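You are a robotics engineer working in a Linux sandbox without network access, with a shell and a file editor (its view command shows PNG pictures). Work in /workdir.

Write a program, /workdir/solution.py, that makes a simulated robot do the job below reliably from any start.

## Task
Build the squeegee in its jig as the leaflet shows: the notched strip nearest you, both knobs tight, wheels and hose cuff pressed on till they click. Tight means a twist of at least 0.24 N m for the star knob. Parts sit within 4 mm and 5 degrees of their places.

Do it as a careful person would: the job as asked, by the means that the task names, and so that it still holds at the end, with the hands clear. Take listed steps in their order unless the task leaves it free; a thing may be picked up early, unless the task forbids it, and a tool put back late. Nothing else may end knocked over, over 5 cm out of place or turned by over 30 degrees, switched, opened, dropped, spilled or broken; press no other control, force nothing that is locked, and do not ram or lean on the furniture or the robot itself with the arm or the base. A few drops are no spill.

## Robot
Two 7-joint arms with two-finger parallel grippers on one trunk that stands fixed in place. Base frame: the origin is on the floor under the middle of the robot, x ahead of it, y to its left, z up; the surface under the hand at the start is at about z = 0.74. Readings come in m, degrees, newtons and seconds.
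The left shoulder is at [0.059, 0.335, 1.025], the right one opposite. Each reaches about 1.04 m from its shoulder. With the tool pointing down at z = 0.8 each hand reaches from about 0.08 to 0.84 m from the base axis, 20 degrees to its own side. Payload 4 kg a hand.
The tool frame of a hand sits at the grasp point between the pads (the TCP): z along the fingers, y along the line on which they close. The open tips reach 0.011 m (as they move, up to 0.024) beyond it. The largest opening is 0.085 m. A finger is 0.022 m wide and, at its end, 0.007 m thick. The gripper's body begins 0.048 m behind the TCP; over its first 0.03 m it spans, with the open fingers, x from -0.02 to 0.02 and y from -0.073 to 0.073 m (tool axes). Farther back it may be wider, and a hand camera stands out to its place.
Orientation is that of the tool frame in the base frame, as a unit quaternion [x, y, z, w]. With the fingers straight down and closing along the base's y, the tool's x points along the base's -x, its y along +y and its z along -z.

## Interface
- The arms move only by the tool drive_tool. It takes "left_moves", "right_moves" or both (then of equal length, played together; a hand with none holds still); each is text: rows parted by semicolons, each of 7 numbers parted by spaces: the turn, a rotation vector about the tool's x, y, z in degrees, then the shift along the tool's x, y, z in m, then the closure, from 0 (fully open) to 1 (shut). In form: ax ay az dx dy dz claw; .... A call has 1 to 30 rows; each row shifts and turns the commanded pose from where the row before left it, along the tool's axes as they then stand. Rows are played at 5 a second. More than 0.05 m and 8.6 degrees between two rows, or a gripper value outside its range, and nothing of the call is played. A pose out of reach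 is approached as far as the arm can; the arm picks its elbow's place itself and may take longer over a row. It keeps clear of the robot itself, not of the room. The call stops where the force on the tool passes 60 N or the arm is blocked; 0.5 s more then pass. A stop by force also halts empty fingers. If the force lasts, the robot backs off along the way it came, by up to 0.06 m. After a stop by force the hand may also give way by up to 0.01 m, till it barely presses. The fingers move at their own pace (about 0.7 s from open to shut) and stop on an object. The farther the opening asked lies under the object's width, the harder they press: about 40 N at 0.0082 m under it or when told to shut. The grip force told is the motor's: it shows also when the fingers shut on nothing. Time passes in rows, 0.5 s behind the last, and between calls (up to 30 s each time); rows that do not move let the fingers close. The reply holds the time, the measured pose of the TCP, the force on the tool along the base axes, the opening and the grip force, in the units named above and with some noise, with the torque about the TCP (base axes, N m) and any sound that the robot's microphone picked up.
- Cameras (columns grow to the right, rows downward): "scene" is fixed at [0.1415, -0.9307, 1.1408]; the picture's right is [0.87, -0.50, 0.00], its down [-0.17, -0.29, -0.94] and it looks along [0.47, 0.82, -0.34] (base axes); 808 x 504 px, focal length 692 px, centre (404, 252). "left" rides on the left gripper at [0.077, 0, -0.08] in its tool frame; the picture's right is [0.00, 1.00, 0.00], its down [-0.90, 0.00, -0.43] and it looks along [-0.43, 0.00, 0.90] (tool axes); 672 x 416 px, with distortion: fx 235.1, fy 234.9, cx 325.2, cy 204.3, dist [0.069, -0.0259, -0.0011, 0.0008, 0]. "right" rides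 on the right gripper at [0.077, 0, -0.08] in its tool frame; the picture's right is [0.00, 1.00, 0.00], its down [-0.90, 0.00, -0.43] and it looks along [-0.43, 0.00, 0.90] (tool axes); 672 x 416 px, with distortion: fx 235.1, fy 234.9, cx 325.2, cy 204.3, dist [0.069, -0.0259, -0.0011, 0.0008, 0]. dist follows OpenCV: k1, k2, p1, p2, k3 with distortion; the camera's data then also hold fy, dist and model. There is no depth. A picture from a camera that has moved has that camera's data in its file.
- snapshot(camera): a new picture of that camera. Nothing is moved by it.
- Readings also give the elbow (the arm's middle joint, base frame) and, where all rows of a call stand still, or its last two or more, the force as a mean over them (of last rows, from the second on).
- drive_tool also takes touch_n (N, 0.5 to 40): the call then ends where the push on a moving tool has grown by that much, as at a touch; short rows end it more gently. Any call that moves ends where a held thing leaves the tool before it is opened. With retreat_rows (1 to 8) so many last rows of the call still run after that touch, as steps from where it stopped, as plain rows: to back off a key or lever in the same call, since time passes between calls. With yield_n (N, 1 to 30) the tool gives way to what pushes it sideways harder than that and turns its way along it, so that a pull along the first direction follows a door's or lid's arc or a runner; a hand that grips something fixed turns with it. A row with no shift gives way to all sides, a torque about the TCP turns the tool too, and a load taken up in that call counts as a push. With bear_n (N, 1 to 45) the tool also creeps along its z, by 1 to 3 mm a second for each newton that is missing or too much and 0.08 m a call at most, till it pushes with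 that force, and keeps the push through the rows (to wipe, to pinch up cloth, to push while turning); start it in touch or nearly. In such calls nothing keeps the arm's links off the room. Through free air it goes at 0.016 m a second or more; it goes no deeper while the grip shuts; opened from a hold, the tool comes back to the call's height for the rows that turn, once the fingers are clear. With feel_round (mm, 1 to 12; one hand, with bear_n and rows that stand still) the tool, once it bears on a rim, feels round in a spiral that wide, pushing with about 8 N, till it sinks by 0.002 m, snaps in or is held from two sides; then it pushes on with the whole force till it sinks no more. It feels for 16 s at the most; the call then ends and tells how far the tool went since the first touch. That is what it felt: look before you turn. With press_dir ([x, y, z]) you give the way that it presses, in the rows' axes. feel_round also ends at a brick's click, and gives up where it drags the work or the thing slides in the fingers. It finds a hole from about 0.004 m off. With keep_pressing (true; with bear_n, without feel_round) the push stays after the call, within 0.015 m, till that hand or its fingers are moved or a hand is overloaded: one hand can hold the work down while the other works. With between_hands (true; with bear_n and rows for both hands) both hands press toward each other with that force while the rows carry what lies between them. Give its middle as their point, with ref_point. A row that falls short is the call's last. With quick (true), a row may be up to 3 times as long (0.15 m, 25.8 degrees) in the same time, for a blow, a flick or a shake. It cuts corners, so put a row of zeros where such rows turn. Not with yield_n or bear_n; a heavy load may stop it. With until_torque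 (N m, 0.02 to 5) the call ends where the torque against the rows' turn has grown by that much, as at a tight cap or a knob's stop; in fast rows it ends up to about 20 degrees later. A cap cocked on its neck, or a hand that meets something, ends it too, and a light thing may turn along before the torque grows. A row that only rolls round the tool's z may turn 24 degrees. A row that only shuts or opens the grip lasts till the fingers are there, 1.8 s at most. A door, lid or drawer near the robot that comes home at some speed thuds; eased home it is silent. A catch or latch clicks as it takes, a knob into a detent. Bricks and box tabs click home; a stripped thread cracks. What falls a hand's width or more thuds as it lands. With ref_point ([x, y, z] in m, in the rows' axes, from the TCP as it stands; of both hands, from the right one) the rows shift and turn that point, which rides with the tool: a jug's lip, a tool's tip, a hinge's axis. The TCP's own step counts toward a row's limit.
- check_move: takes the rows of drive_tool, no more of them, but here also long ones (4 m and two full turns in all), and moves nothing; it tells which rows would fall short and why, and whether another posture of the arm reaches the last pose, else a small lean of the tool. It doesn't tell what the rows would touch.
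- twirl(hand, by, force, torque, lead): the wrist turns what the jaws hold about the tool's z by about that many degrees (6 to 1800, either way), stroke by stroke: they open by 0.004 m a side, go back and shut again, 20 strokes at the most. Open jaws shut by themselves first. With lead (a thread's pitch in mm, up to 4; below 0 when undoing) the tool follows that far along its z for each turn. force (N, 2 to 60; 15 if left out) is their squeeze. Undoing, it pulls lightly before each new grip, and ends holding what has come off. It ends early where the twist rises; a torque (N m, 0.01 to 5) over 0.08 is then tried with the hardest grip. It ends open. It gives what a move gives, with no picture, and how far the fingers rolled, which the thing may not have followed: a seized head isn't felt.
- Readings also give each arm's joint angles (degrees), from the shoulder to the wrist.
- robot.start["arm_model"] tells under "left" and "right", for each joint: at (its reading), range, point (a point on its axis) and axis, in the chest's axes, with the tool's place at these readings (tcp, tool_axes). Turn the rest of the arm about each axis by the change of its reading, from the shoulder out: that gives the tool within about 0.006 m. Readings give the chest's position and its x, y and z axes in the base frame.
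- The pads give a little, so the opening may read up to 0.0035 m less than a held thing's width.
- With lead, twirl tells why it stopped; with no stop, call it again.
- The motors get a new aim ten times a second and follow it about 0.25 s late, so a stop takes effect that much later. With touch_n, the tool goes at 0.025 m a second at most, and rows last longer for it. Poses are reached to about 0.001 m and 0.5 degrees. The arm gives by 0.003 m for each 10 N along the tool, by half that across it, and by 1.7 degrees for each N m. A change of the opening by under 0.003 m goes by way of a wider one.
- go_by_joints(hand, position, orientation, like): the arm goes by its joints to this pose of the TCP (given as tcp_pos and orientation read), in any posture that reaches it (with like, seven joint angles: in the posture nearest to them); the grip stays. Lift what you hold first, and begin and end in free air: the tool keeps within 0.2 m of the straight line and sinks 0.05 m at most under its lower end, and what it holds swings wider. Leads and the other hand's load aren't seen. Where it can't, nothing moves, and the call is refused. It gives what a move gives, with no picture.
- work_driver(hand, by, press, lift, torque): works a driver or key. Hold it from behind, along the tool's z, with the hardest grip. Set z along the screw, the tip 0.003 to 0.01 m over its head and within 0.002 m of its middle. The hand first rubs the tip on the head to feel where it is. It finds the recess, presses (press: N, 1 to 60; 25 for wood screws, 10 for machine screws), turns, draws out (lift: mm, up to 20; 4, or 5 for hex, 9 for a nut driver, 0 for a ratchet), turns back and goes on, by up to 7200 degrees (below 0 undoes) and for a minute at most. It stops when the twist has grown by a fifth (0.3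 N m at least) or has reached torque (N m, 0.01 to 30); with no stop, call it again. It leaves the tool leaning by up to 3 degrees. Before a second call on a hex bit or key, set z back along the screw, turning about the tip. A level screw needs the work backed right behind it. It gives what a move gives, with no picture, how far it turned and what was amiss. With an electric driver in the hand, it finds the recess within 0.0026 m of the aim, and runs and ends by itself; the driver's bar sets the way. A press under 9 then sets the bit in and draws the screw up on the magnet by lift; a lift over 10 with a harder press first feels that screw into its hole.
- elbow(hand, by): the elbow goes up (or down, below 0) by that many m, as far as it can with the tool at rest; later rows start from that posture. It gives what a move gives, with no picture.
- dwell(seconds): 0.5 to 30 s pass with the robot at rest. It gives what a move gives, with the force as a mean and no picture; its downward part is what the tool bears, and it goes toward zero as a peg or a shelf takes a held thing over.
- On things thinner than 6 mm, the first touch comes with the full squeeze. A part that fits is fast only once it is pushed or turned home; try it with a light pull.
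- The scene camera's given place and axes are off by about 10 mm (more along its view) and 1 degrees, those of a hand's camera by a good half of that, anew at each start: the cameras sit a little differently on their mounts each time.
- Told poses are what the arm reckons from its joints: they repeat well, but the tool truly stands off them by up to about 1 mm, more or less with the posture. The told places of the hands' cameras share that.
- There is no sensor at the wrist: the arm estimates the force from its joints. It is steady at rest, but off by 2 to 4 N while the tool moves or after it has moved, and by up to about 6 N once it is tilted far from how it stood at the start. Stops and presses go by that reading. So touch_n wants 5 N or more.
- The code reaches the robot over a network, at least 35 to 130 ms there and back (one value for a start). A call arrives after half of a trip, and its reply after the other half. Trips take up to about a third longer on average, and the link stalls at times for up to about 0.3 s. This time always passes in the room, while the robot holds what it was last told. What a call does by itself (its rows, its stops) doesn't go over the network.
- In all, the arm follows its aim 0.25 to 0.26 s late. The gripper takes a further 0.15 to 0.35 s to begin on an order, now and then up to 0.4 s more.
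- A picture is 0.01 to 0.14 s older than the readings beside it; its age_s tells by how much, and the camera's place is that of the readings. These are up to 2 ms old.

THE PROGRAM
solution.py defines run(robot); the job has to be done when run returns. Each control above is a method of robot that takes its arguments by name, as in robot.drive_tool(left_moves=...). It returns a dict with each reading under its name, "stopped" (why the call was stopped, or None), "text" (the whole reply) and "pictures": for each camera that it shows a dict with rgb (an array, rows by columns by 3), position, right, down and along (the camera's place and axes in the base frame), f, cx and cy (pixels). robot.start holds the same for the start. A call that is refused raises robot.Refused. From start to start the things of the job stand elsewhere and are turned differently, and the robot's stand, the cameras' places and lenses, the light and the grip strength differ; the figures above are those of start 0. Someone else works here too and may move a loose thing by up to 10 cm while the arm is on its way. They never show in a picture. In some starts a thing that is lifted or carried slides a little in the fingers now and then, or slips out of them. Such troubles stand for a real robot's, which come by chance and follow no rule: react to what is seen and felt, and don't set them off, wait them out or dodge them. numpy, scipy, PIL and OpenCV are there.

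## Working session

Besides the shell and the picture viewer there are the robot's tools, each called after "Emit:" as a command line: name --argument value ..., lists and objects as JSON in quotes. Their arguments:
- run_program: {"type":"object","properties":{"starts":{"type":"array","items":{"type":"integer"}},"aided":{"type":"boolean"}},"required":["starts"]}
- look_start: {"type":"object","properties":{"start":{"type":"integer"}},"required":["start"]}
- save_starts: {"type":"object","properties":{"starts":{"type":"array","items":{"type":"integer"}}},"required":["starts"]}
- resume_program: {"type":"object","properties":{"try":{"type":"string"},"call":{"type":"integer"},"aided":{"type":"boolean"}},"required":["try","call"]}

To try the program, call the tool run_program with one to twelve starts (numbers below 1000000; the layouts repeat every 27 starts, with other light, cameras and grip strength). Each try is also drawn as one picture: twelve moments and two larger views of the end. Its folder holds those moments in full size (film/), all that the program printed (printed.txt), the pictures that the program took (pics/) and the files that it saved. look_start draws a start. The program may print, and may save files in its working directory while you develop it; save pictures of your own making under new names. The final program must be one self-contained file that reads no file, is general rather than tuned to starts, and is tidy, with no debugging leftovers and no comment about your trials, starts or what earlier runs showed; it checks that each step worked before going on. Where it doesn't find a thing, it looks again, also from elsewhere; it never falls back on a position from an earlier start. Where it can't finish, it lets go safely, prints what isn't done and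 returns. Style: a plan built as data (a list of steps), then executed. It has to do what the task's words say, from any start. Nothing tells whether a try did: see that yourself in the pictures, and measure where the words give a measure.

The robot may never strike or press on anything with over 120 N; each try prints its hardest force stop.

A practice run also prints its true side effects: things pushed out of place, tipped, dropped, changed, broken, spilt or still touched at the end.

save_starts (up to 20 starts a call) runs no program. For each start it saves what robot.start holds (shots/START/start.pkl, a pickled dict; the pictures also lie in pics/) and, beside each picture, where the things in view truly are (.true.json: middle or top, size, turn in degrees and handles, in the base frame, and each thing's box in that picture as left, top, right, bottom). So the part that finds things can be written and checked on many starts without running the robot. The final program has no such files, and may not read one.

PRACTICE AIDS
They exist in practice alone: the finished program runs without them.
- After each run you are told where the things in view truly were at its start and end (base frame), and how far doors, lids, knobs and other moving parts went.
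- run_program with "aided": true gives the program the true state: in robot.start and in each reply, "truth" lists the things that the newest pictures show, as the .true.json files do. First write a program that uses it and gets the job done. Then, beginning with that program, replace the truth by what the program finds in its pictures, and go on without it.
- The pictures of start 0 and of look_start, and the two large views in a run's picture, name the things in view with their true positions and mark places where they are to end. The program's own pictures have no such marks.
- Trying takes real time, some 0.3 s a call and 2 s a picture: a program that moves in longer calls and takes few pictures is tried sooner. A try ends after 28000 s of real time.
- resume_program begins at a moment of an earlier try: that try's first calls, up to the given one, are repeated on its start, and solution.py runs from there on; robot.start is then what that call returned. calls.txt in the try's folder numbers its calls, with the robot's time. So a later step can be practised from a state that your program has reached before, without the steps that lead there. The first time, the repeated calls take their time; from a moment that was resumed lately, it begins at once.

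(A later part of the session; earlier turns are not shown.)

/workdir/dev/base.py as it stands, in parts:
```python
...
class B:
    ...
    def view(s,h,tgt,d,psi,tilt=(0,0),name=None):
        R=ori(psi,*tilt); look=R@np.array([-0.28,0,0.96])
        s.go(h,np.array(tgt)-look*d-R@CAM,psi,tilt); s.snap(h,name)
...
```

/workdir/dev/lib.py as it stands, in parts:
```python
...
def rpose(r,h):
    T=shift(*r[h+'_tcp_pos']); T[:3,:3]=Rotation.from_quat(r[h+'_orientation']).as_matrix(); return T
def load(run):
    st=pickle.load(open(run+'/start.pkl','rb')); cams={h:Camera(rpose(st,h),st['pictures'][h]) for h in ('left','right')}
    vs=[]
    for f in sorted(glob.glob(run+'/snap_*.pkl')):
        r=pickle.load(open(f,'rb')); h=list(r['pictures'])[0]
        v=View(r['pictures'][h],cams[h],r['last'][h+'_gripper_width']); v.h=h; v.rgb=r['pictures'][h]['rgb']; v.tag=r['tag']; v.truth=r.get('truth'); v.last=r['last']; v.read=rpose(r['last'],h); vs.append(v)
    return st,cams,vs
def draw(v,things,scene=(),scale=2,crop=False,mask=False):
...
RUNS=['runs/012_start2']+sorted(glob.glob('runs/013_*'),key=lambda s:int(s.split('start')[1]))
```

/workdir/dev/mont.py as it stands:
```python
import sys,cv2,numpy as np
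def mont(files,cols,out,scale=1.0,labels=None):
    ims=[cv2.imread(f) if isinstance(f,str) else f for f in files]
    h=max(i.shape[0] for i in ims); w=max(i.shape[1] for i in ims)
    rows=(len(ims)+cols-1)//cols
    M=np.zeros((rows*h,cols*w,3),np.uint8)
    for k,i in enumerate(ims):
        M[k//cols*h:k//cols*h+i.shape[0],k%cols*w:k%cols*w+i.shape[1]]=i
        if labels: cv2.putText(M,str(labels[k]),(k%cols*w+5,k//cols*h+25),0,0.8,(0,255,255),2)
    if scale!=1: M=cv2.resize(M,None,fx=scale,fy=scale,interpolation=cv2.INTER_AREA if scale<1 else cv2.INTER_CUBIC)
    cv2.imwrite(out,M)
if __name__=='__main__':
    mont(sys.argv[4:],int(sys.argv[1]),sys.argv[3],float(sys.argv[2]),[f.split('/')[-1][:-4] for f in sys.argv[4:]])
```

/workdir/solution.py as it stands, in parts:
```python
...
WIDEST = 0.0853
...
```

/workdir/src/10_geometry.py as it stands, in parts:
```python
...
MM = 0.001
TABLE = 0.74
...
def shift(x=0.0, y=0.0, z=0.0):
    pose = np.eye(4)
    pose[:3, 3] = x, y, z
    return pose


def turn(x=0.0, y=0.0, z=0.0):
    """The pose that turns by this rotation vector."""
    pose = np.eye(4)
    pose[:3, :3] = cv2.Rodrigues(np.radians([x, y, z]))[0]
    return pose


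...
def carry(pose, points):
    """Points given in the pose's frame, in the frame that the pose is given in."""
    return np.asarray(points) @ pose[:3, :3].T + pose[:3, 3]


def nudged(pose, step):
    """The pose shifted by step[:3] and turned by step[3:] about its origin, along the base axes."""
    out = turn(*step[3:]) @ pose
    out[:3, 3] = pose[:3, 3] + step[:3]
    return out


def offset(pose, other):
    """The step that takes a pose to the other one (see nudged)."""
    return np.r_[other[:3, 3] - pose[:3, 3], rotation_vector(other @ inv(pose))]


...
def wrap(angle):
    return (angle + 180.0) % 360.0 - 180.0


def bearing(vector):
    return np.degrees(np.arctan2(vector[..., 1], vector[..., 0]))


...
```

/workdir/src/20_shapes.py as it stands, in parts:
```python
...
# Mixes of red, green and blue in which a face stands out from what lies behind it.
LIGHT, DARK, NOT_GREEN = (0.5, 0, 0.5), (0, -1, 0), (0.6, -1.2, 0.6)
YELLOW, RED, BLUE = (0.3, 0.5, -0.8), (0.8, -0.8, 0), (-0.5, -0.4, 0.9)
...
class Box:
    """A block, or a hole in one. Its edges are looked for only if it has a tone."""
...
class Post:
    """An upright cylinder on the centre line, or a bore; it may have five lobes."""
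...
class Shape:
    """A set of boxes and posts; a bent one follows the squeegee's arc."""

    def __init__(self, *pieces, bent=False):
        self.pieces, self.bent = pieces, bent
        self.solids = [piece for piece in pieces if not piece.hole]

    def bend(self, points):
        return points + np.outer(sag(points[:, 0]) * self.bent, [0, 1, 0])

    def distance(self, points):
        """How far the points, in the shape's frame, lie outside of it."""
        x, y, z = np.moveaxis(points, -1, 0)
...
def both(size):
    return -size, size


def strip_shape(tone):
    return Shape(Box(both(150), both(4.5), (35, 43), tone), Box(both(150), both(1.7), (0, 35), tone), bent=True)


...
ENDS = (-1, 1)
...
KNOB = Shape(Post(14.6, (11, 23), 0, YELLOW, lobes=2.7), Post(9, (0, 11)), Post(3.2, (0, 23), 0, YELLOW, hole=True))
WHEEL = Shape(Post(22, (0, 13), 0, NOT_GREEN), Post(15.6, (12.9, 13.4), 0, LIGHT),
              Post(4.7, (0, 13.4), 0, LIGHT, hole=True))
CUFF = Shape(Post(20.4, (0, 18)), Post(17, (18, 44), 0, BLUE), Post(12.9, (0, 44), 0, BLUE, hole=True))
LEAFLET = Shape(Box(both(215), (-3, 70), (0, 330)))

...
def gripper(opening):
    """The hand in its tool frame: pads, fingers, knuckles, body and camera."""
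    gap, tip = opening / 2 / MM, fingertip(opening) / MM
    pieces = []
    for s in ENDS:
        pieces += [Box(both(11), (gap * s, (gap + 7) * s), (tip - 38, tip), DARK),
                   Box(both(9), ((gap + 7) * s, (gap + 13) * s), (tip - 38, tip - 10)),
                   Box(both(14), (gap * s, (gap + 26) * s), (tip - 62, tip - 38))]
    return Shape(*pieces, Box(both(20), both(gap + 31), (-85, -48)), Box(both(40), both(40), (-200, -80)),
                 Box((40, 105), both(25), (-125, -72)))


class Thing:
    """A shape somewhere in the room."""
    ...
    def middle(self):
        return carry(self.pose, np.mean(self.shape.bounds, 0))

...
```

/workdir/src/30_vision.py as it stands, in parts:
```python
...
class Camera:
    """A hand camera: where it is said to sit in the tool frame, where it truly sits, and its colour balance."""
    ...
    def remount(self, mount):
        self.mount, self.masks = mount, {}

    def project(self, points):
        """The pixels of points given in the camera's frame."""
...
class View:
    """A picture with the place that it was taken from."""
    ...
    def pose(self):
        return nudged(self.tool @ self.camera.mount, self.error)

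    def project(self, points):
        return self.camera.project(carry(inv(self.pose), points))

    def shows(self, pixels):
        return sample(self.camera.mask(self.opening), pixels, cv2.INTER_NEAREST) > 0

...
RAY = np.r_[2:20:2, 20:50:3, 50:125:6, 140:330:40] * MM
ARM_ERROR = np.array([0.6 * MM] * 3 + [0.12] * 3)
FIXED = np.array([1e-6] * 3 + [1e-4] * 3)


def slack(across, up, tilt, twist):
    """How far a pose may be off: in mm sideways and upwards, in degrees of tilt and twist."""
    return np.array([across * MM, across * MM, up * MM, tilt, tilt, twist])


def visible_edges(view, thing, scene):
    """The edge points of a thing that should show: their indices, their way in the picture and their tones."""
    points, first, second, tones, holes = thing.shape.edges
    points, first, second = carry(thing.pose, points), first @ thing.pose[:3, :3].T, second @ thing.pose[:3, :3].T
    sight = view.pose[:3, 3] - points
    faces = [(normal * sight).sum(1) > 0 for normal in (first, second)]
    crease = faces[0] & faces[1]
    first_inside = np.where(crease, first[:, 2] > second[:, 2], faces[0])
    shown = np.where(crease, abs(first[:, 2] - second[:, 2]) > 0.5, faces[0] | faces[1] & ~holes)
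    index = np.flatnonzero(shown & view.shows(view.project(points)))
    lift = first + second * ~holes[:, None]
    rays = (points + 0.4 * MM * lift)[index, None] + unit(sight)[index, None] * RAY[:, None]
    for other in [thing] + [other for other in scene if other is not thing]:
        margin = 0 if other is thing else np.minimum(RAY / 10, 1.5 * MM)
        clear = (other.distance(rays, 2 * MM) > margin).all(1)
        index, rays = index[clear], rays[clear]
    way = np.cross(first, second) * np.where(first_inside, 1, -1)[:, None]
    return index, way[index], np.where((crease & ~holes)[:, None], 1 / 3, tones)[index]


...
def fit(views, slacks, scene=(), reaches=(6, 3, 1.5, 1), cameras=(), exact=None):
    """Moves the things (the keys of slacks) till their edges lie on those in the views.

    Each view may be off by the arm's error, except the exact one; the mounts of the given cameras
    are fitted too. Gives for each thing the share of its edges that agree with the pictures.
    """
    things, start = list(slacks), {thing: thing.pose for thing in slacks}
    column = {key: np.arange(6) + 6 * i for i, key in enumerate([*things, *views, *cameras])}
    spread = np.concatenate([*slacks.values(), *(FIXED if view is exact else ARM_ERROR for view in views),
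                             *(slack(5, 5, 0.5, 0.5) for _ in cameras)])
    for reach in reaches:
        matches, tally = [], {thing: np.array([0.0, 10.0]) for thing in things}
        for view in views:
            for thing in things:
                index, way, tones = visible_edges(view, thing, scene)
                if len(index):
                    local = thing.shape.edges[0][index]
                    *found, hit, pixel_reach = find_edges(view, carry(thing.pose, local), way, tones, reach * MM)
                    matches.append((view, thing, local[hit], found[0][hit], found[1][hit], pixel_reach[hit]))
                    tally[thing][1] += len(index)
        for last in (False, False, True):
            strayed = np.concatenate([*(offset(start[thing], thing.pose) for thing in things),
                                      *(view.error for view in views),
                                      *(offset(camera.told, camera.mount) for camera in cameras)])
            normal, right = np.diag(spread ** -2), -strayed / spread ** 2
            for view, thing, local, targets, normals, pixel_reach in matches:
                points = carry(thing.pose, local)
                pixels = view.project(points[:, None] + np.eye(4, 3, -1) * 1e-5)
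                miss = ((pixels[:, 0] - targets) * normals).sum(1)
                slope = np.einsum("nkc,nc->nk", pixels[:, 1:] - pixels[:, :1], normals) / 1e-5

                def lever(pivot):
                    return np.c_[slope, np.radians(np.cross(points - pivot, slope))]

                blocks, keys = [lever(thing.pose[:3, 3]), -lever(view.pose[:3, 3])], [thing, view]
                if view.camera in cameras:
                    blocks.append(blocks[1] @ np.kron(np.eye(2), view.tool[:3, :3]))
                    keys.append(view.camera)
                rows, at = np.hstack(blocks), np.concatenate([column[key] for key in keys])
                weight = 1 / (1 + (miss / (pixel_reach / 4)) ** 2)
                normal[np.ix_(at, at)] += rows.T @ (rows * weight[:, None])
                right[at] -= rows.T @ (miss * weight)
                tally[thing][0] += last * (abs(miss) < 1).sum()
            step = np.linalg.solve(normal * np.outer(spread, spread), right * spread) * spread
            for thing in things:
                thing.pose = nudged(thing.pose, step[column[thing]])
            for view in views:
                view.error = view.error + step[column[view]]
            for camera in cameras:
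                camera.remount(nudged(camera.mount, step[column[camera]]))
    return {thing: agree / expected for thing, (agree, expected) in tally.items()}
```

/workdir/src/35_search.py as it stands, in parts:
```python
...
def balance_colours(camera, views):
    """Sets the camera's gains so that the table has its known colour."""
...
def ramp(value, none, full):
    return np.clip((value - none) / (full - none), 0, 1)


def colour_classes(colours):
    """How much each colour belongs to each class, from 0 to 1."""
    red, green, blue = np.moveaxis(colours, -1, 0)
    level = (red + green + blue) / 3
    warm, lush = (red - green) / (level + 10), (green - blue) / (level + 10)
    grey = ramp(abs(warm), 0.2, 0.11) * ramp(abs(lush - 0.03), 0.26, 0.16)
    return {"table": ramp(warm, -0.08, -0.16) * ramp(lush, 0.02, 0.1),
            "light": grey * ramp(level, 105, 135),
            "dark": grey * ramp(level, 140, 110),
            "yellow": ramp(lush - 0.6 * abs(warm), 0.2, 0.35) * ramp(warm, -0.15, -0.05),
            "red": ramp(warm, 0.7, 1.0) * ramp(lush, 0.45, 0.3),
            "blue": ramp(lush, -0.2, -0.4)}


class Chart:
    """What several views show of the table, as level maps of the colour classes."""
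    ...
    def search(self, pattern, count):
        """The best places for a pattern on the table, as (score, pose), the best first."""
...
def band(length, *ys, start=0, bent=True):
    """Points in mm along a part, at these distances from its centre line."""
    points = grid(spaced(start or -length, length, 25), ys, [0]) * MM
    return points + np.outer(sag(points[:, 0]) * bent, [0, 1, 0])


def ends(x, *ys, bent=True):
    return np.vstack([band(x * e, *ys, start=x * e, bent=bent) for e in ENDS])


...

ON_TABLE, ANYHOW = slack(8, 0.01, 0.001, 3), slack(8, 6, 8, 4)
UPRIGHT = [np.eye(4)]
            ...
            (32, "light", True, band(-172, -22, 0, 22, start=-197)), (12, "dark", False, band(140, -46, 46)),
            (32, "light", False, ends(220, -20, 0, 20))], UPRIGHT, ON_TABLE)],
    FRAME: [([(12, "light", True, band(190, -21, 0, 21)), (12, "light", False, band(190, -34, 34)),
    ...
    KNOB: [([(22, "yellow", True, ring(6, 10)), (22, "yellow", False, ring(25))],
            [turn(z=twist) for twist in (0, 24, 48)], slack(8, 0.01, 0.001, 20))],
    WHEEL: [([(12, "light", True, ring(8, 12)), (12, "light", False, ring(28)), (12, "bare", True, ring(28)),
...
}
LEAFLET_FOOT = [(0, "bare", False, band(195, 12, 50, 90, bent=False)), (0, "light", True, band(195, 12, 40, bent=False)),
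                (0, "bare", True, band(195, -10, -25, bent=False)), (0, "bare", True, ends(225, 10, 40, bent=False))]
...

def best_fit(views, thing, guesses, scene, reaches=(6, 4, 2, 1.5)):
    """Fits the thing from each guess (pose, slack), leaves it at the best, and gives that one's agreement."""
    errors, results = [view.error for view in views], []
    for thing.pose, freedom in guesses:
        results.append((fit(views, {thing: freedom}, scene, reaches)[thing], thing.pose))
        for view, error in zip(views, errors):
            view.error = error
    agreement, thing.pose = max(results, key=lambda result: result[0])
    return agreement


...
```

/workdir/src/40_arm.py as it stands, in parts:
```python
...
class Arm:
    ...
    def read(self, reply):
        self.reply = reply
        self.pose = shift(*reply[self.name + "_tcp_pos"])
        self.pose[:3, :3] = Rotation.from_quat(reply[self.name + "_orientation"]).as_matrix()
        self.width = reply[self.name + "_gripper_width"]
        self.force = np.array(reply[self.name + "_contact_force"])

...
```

```bash
cd /workdir
cat > dev/t5.py <<'E'
from lib import *
def old(run,cams,ws=None):
    vs=[]
    for i,f in enumerate(sorted(glob.glob(run+'/snap_*.pkl'))):
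        r=pickle.load(open(f,'rb')); h=list(r['pictures'])[0]; v=View(r['pictures'][h],cams[h],ws[i] if ws else WIDEST); v.rgb=r['pictures'][h]['rgb']; v.h=h; vs.append(v)
    return vs
st=pickle.load(open('shots/5/start.pkl','rb')); cams={h:Camera(rpose(st,h),st['pictures'][h]) for h in ('left','right')}
vs=old('runs/006_start5',cams)
P=lambda x,y,a,z=0:shift(x,y,TABLE+z)@turn(z=a)
T=dict(frame=Thing('f',FRAME,P(0.52915,0.02166,-83.44)),jig=Thing('j',JIG,P(0.60523,-0.01042,-90.06)),cover=Thing('c',COVER,P(0.57376,-0.29982,177.17)))
for h,c in cams.items(): balance_colours(c,[v for v in vs if v.h==h])
S=list(T.values()); print(fit(vs,{x:ON_TABLE for x in S},S,(20,15,10,7,5,3,2,1),list(cams.values())).values())
for h,c in cams.items(): print(offset(c.told,c.mount)*K,c.gain)
U=dict(n=Thing('n',NOTCHED,P(0.55396,0.27672,-0.49,.006)),p=Thing('p',PLAIN,P(0.55452,0.3305,-0.62,.006)),k=Thing('k',KNOB,P(0.47828,-0.44257,-153.6)),w=Thing('w',WHEEL,P(0.65555,-0.10496,0)),cu=Thing('cu',CUFF,P(0.39415,0.44249,0)))
S+=list(U.values()); ims=[]
for n,x in U.items():
    near=sorted([v for v in vs if v.shows(v.project(x.middle[None]))[0]],key=lambda v:norm(v.pose[:3,3]-x.middle))[:4]
    p0=x.pose; a=fit(near,{x:ANYHOW if n in 'np' else ON_TABLE},S); print(n,a[x],offset(p0,x.pose)*K)
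    for v in near[:3]:
        sc=3 if n in 'np' else 8; im=draw(v,[x],S,sc,True); ims.append(im[:330,:620])
pickle.dump(({h:(c.mount,c.gain) for h,c in cams.items()},{k:v.pose for k,v in {**T,**U}.items()}),open('dev/t5.pkl','wb'))
mont(ims,3,'dev/m.png')
E
python3 dev/t5.py
```

```text
dict_values([np.float64(0.9090670859538784), np.float64(0.7713382507903056), np.float64(0.9266759776536313)])
[ -1.946   4.494 -12.603  -0.139  -0.376  -0.431] [0.993 1.049 1.017]
[-3.66   4.159  3.171  0.158  0.421  0.311] [0.847 0.923 0.854]
n 0.6847826086956522 [ 0.004  0.261 -0.296  0.246  0.003  0.106]
p 0.8118195956454122 [-0.354  1.102 -0.596  0.692  0.083  0.247]
k 0.922077922077922 [-0.052  0.127  0.    -0.    -0.    -0.136]
w 0.634375 [ 0.038  0.214 -0.    -0.     0.    -1.594]
cu 0.7717948717948718 [-0.655  0.916  0.    -0.    -0.    -0.   ]
```

View /workdir/dev/m.png

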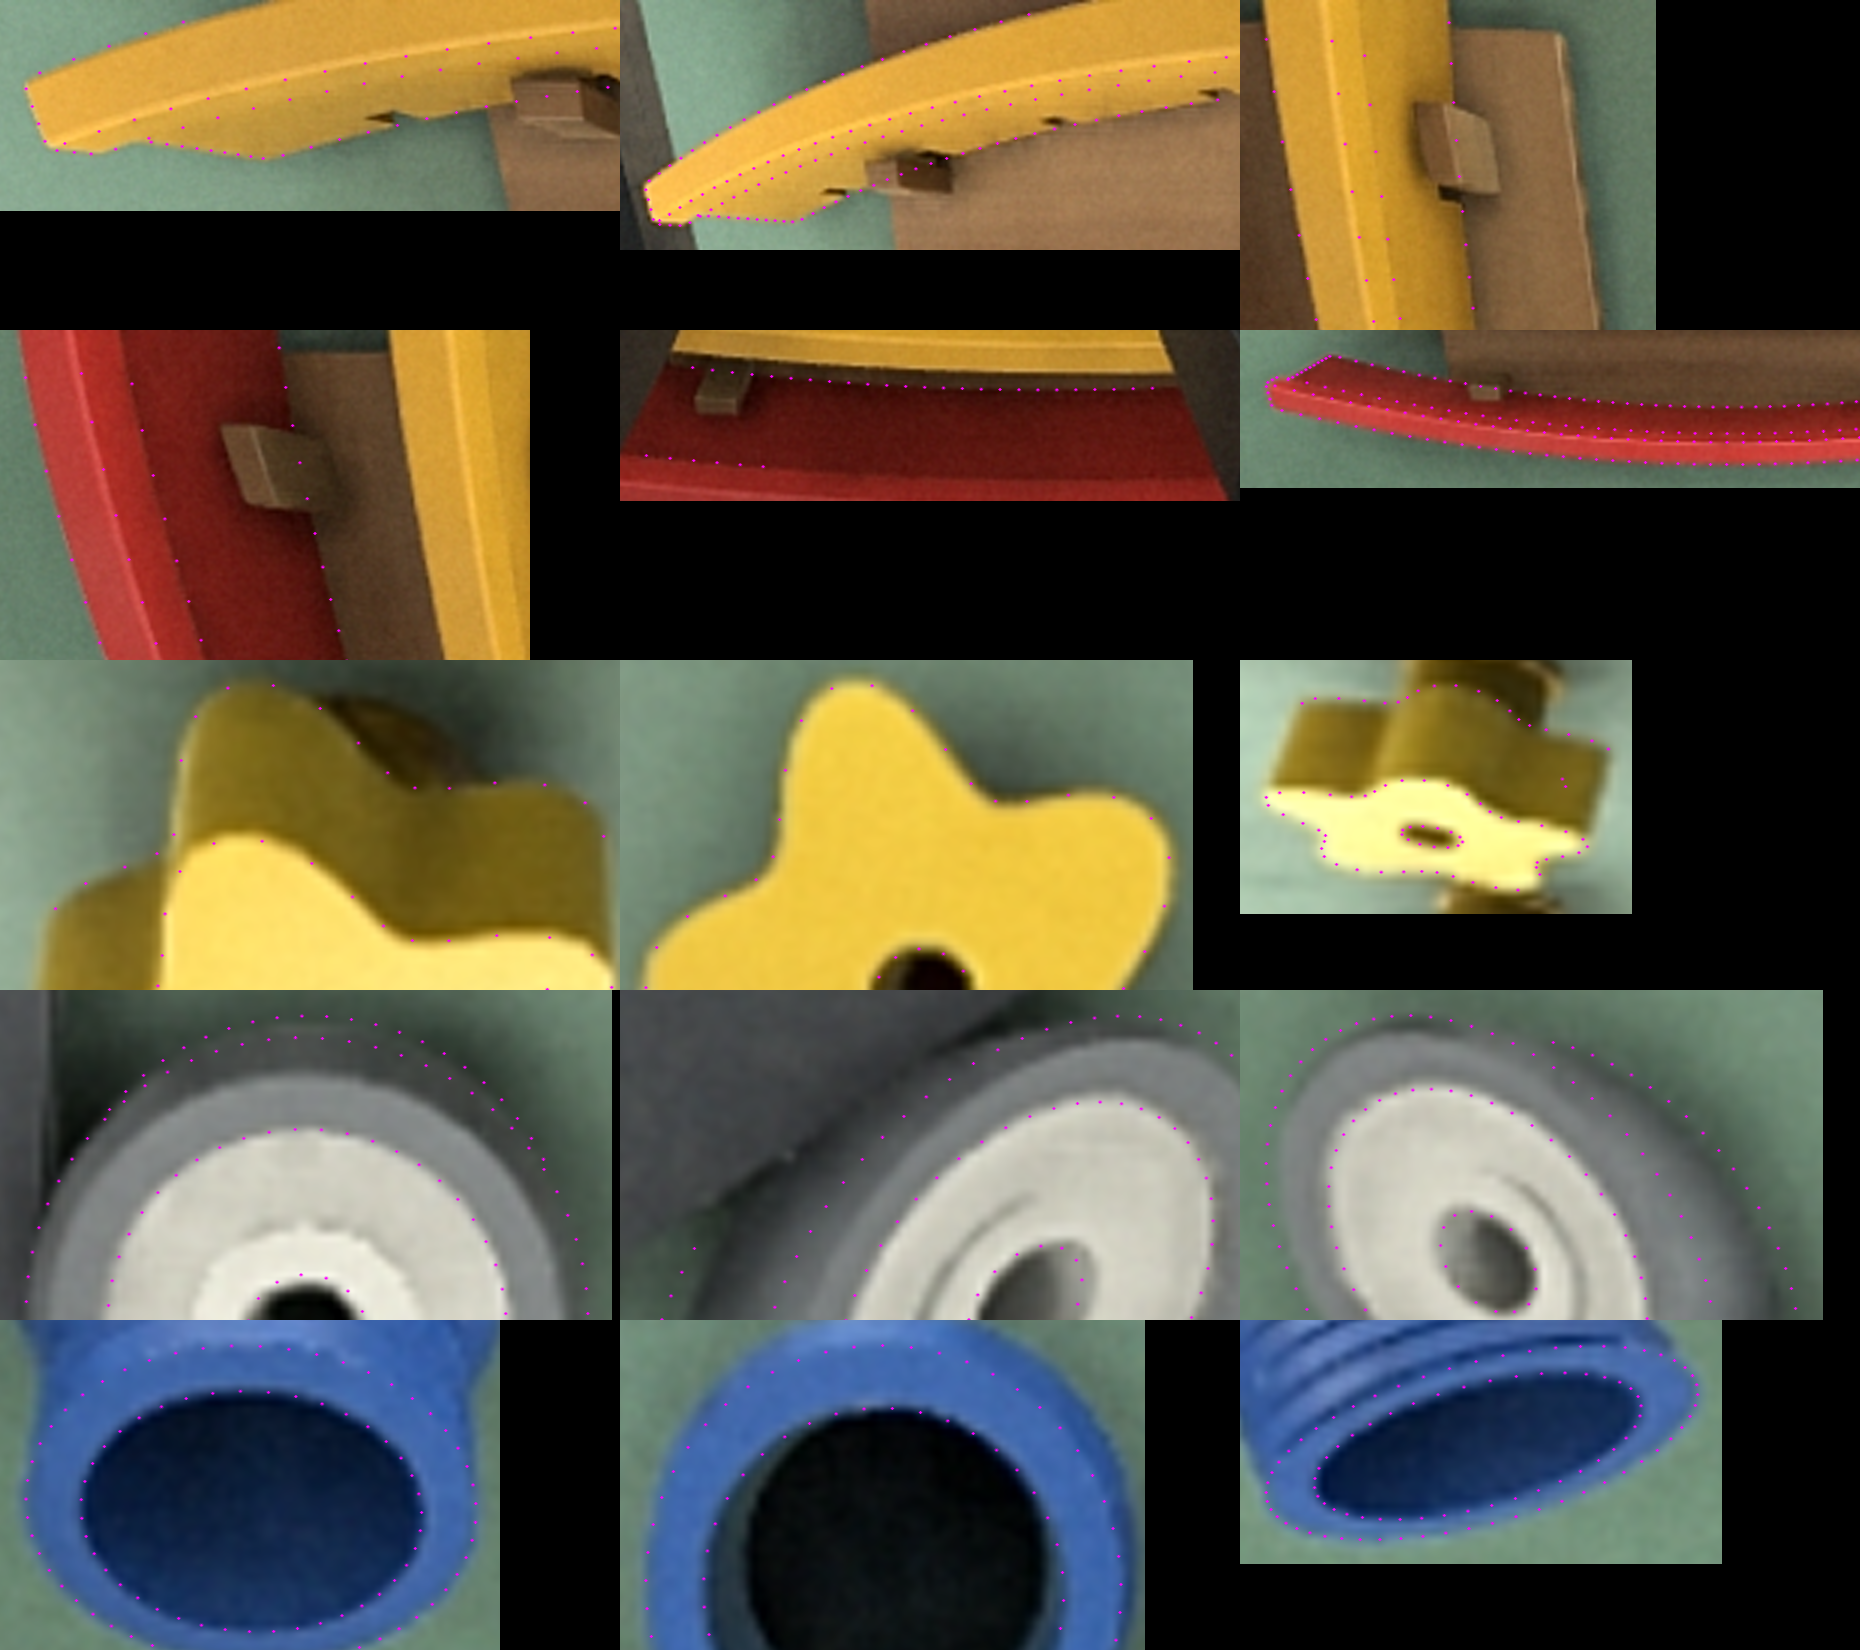

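```bash
cd /workdir; python3 - <<'E'
s=open('src/20_shapes.py').read()
s=s.replace('''WHEEL = Shape(Post(22, (0, 13), 0, NOT_GREEN), Post(15.6, (12.9, 13.4), 0, LIGHT),
              Post(4.7, (0, 13.4), 0, LIGHT, hole=True))''','''WHEEL = Shape(Post(22, (0, 12)), Post(15.6, (11.9, 13), 0, LIGHT), Post(4.5, (0, 13.8), 0, LIGHT, hole=True))''')
s=s.replace("LIGHT, DARK, NOT_GREEN = (0.5, 0, 0.5), (0, -1, 0), (0.6, -1.2, 0.6)","LIGHT, DARK = (0.5, 0, 0.5), (0, -1, 0)")
s=s.replace('''    """A set of boxes and posts; a bent one follows the squeegee's arc."""

    def __init__(self, *pieces, bent=False):
        self.pieces, self.bent = pieces, bent''','''    """A set of boxes and posts. A bent one follows the squeegee's arc; a soft one shows only its outline."""

    def __init__(self, *pieces, bent=False, soft=False):
        self.pieces, self.bent, self.soft = pieces, bent, soft''')
s=s.replace("return Shape(Box(both(150), both(4.5), (35, 43), tone), Box(both(150), both(1.7), (0, 35), tone), bent=True)","return Shape(Box(both(150), both(4.5), (35, 43), tone), Box(both(150), both(1.7), (0, 35), tone),\n                 bent=True, soft=True)")
s=s.replace("Post(12.9, (0, 44), 0, BLUE, hole=True))","Post(12.9, (0, 44), 0, BLUE, hole=True), soft=True)")
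s=s.replace("LEAFLET = Shape(Box(both(215), (-3, 70), (0, 330)))","LEAFLET = Shape(Box(both(220), (-3, 70), (0, 335)))\nRACK = Shape(Box(both(106), both(53), (0, 6)), *(Box((68 * e, 92 * e), both(42), (6, 25)) for e in ENDS))\nCARTON = Shape(Box(both(75), both(55), (0, 72)))")
s=s.replace("Box(both(11), (gap * s, (gap + 7) * s), (tip - 38, tip), DARK)","Box(both(11), (gap * s, (gap + 7) * s), (tip - 38, tip))")
open('src/20_shapes.py','w').write(s)
s=open('src/30_vision.py').read()
s=s.replace("    shown = np.where(crease, abs(first[:, 2] - second[:, 2]) > 0.5, faces[0] | faces[1] & ~holes)","    sharp = holes | (abs(first[:, 2] - second[:, 2]) > 0.5) & (not thing.shape.soft)\n    shown = np.where(crease, sharp, faces[0] | faces[1] & ~holes)")
s=s.replace('''def slack(across, up, tilt, twist):
    """How far a pose may be off: in mm sideways and upwards, in degrees of tilt and twist."""
    return np.array([across * MM, across * MM, up * MM, tilt, tilt, twist])
''','''def slack(shifts, turns):
    """How far a pose may be off along its own axes (mm) and about them (degrees); a number counts for all three."""
    return np.maximum(np.r_[np.ones(3) * shifts * MM, np.ones(3) * turns], [1e-6] * 3 + [1e-4] * 3)


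ARM_ERROR, FIXED, MOUNT_ERROR = slack(0.5, 0.1), slack(0, 0), slack(5, 0.5)
''')
s=s.replace('''ARM_ERROR = np.array([0.6 * MM] * 3 + [0.12] * 3)
FIXED = np.array([1e-6] * 3 + [1e-4] * 3)
''','')
s=s.replace("*(slack(5, 5, 0.5, 0.5) for _ in cameras)","*(MOUNT_ERROR for _ in cameras)")
s=s.replace("*(offset(start[thing], thing.pose) for thing in things)","*(offset(np.eye(4), inv(start[thing]) @ thing.pose) for thing in things)")
s=s.replace("blocks, keys = [lever(thing.pose[:3, 3]), -lever(view.pose[:3, 3])], [thing, view]","blocks = [lever(thing.pose[:3, 3]) @ np.kron(np.eye(2), thing.pose[:3, :3]), -lever(view.pose[:3, 3])]\n                keys = [thing, view]")
s=s.replace("thing.pose = nudged(thing.pose, step[column[thing]])","thing.pose = thing.pose @ nudged(np.eye(4), step[column[thing]])")
open('src/30_vision.py','w').write(s)
s=open('src/35_search.py').read()
s=s.replace("ON_TABLE, ANYHOW = slack(8, 0.01, 0.001, 3), slack(8, 6, 8, 4)","ON_TABLE, ANYHOW = slack((8, 8, 0), (0, 0, 10)), slack(8, (8, 4, 4))").replace("slack(8, 0.01, 0.001, 20))]","ON_TABLE)]")
s=s.replace('''            "blue": ramp''','''            "brown": ramp(warm, 0.15, 0.25) * ramp(warm, 0.8, 0.65) * ramp(lush - 0.6 * warm, 0.4, 0.3) * ramp(lush, 0.1, 0.2),
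            "blue": ramp''')
a=s.index('LEAFLET_FOOT'); b=s.index('def best_fit')
s=s[:a]+'''
# Things that only have to be kept clear of: name, shape, pattern, pose in the pattern.
FURNISHINGS = [
    ("leaflet", LEAFLET, [(0, "light", True, band(195, 12, 40, bent=False)), (0, "bare", False, band(195, 12, 50, 90, bent=False)),
                          (0, "bare", True, band(195, -10, -25, bent=False)), (0, "bare", True, ends(225, 10, 40, bent=False))],
     turn(x=-35)),
    ("rack", RACK, [(0, "brown", True, band(96, -43, -15, 0, 15, 43, bent=False)), (0, "bare", False, band(99, -47, 47, bent=False)),
                    (0, "brown", False, band(96, -62, 62, bent=False)), (0, "brown", False, ends(115, -40, 0, 40, bent=False))],
     np.eye(4)),
    ("carton", CARTON, [(70, "brown", True, band(60, -40, 0, 40, bent=False)), (70, "bare", False, band(65, -45, 45, bent=False)),
                        (70, "brown", False, band(60, -62, 62, bent=False)), (70, "brown", False, ends(82, -40, 0, 40, bent=False))],
     np.eye(4)),
]


'''+s[b:]
open('src/35_search.py','w').write(s)
E
cat > dev/t6.py <<'E'
from lib import *
D=pickle.load(open('dev/t4.pkl','rb')); ims=[]
for run in RUNS:
    st,cams,vs=load(run); sv=[v for v in vs if v.tag=='survey']
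    for h,c in cams.items(): c.remount(D[run][0][h][0]); c.gain=D[run][0][h][1]
    truth=[x for v in vs for x in v.truth or []]
    ch=Chart(sv); line=run
    for n,sh,pat,w in FURNISHINGS:
        b=ch.search(pat,2); line+=' %s %s %s'%(n,[round(float(x[0]),2) for x in b],b[0][1][:2,3] if b else '')
        if n=='rack':
            tl=[x for x in truth if 'rack' in x['name']]
            if tl and b: line+=' err %s %d'%((carry(inv(b[0][1]),tl[0]['centre'])*1e3).round()[:2],wrap(2*(bearing(b[0][1][:3,0])-tl[0]['yaw']))/2)
            t=Thing(n,sh,b[0][1]); v=min([v for v in vs if v.shows(v.project(t.middle[None]))[0]],key=lambda v:norm(v.pose[:3,3]-t.middle)); ims.append(draw(v,[t],(),2,True)[:300,:450])
    print(line)
mont(ims[:8],4,'dev/m.png')
E
python3 dev/t6.py
```

```text
runs/012_start2 leaflet [0.84, 0.49] [0.735 0.007] rack [0.84, 0.84] [0.46  0.275] err [-4. -4.] -1 carton [0.19, 0.19] [0.475 0.26 ]
runs/013_start8 leaflet [0.87, 0.46] [0.79  0.047] rack [0.59, 0.59] [0.525 0.44 ] err [-5.  3.] 0 carton [0.16, 0.16] [0.533 0.387]
runs/013_start10 leaflet [0.9, 0.48] [ 0.71 -0.02] rack [0.53, 0.53] [0.493 0.2  ] err [ 2. -1.] 1 carton [0.19, 0.19] [ 0.915 -0.578]
runs/013_start11 leaflet [0.94, 0.47] [0.845 0.095] rack [0.68, 0.68] [0.75 0.41] err [-3.  0.] 2 carton [0.22, 0.22] [0.743 0.405]
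runs/013_start12 leaflet [0.67, 0.57] [ 0.713 -0.058] rack [0.72, 0.72] [0.715 0.242] err [ 4. -1.] 0 carton [0.2, 0.2] [0.723 0.267]
runs/013_start14 leaflet [0.84, 0.55] [ 0.705 -0.045] rack [0.77, 0.77] [0.6   0.337] err [-2. -2.] 0 carton [0.18, 0.18] [0.605 0.292]
runs/013_start16 leaflet [0.91, 0.56] [0.74 0.01] rack [0.77, 0.77] [0.493 0.302] err [ 3. -3.] -1 carton [0.16, 0.16] [0.538 0.265]
runs/013_start17 leaflet [0.89, 0.47] [0.77  0.125] rack [0.81, 0.81] [0.515 0.442] err [ 2. -5.] 0 carton [0.18, 0.17] [0.528 0.415]
runs/013_start19 leaflet [0.88, 0.52] [0.738 0.03 ] rack [0.67, 0.67] [0.548 0.347] err [-3.  2.] 0 carton [0.14, 0.14] [0.558 0.37 ]
runs/013_start20 leaflet [0.91, 0.46] [0.79  0.022] rack [0.78, 0.78] [0.538 0.362] err [4. 1.] -1 carton [0.2, 0.2] [0.555 0.317]
runs/013_start23 leaflet [0.84, 0.48] [0.765 0.065] rack [0.75, 0.75] [0.665 0.422] err [ 0. -1.] -2 carton [0.34, 0.34] [0.66  0.395]
runs/013_start25 leaflet [0.93, 0.5] [ 0.88  -0.075] rack [0.81, 0.81] [0.643 0.292] err [ 0. -2.] 0 carton [0.14, 0.14] [0.63  0.255]
runs/013_start26 leaflet [0.8, 0.57] [0.83  0.182] rack [0.64, 0.64] [0.593 0.402] err [-2.  3.] 0 carton [0.17, 0.17] [0.585 0.38 ]
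```

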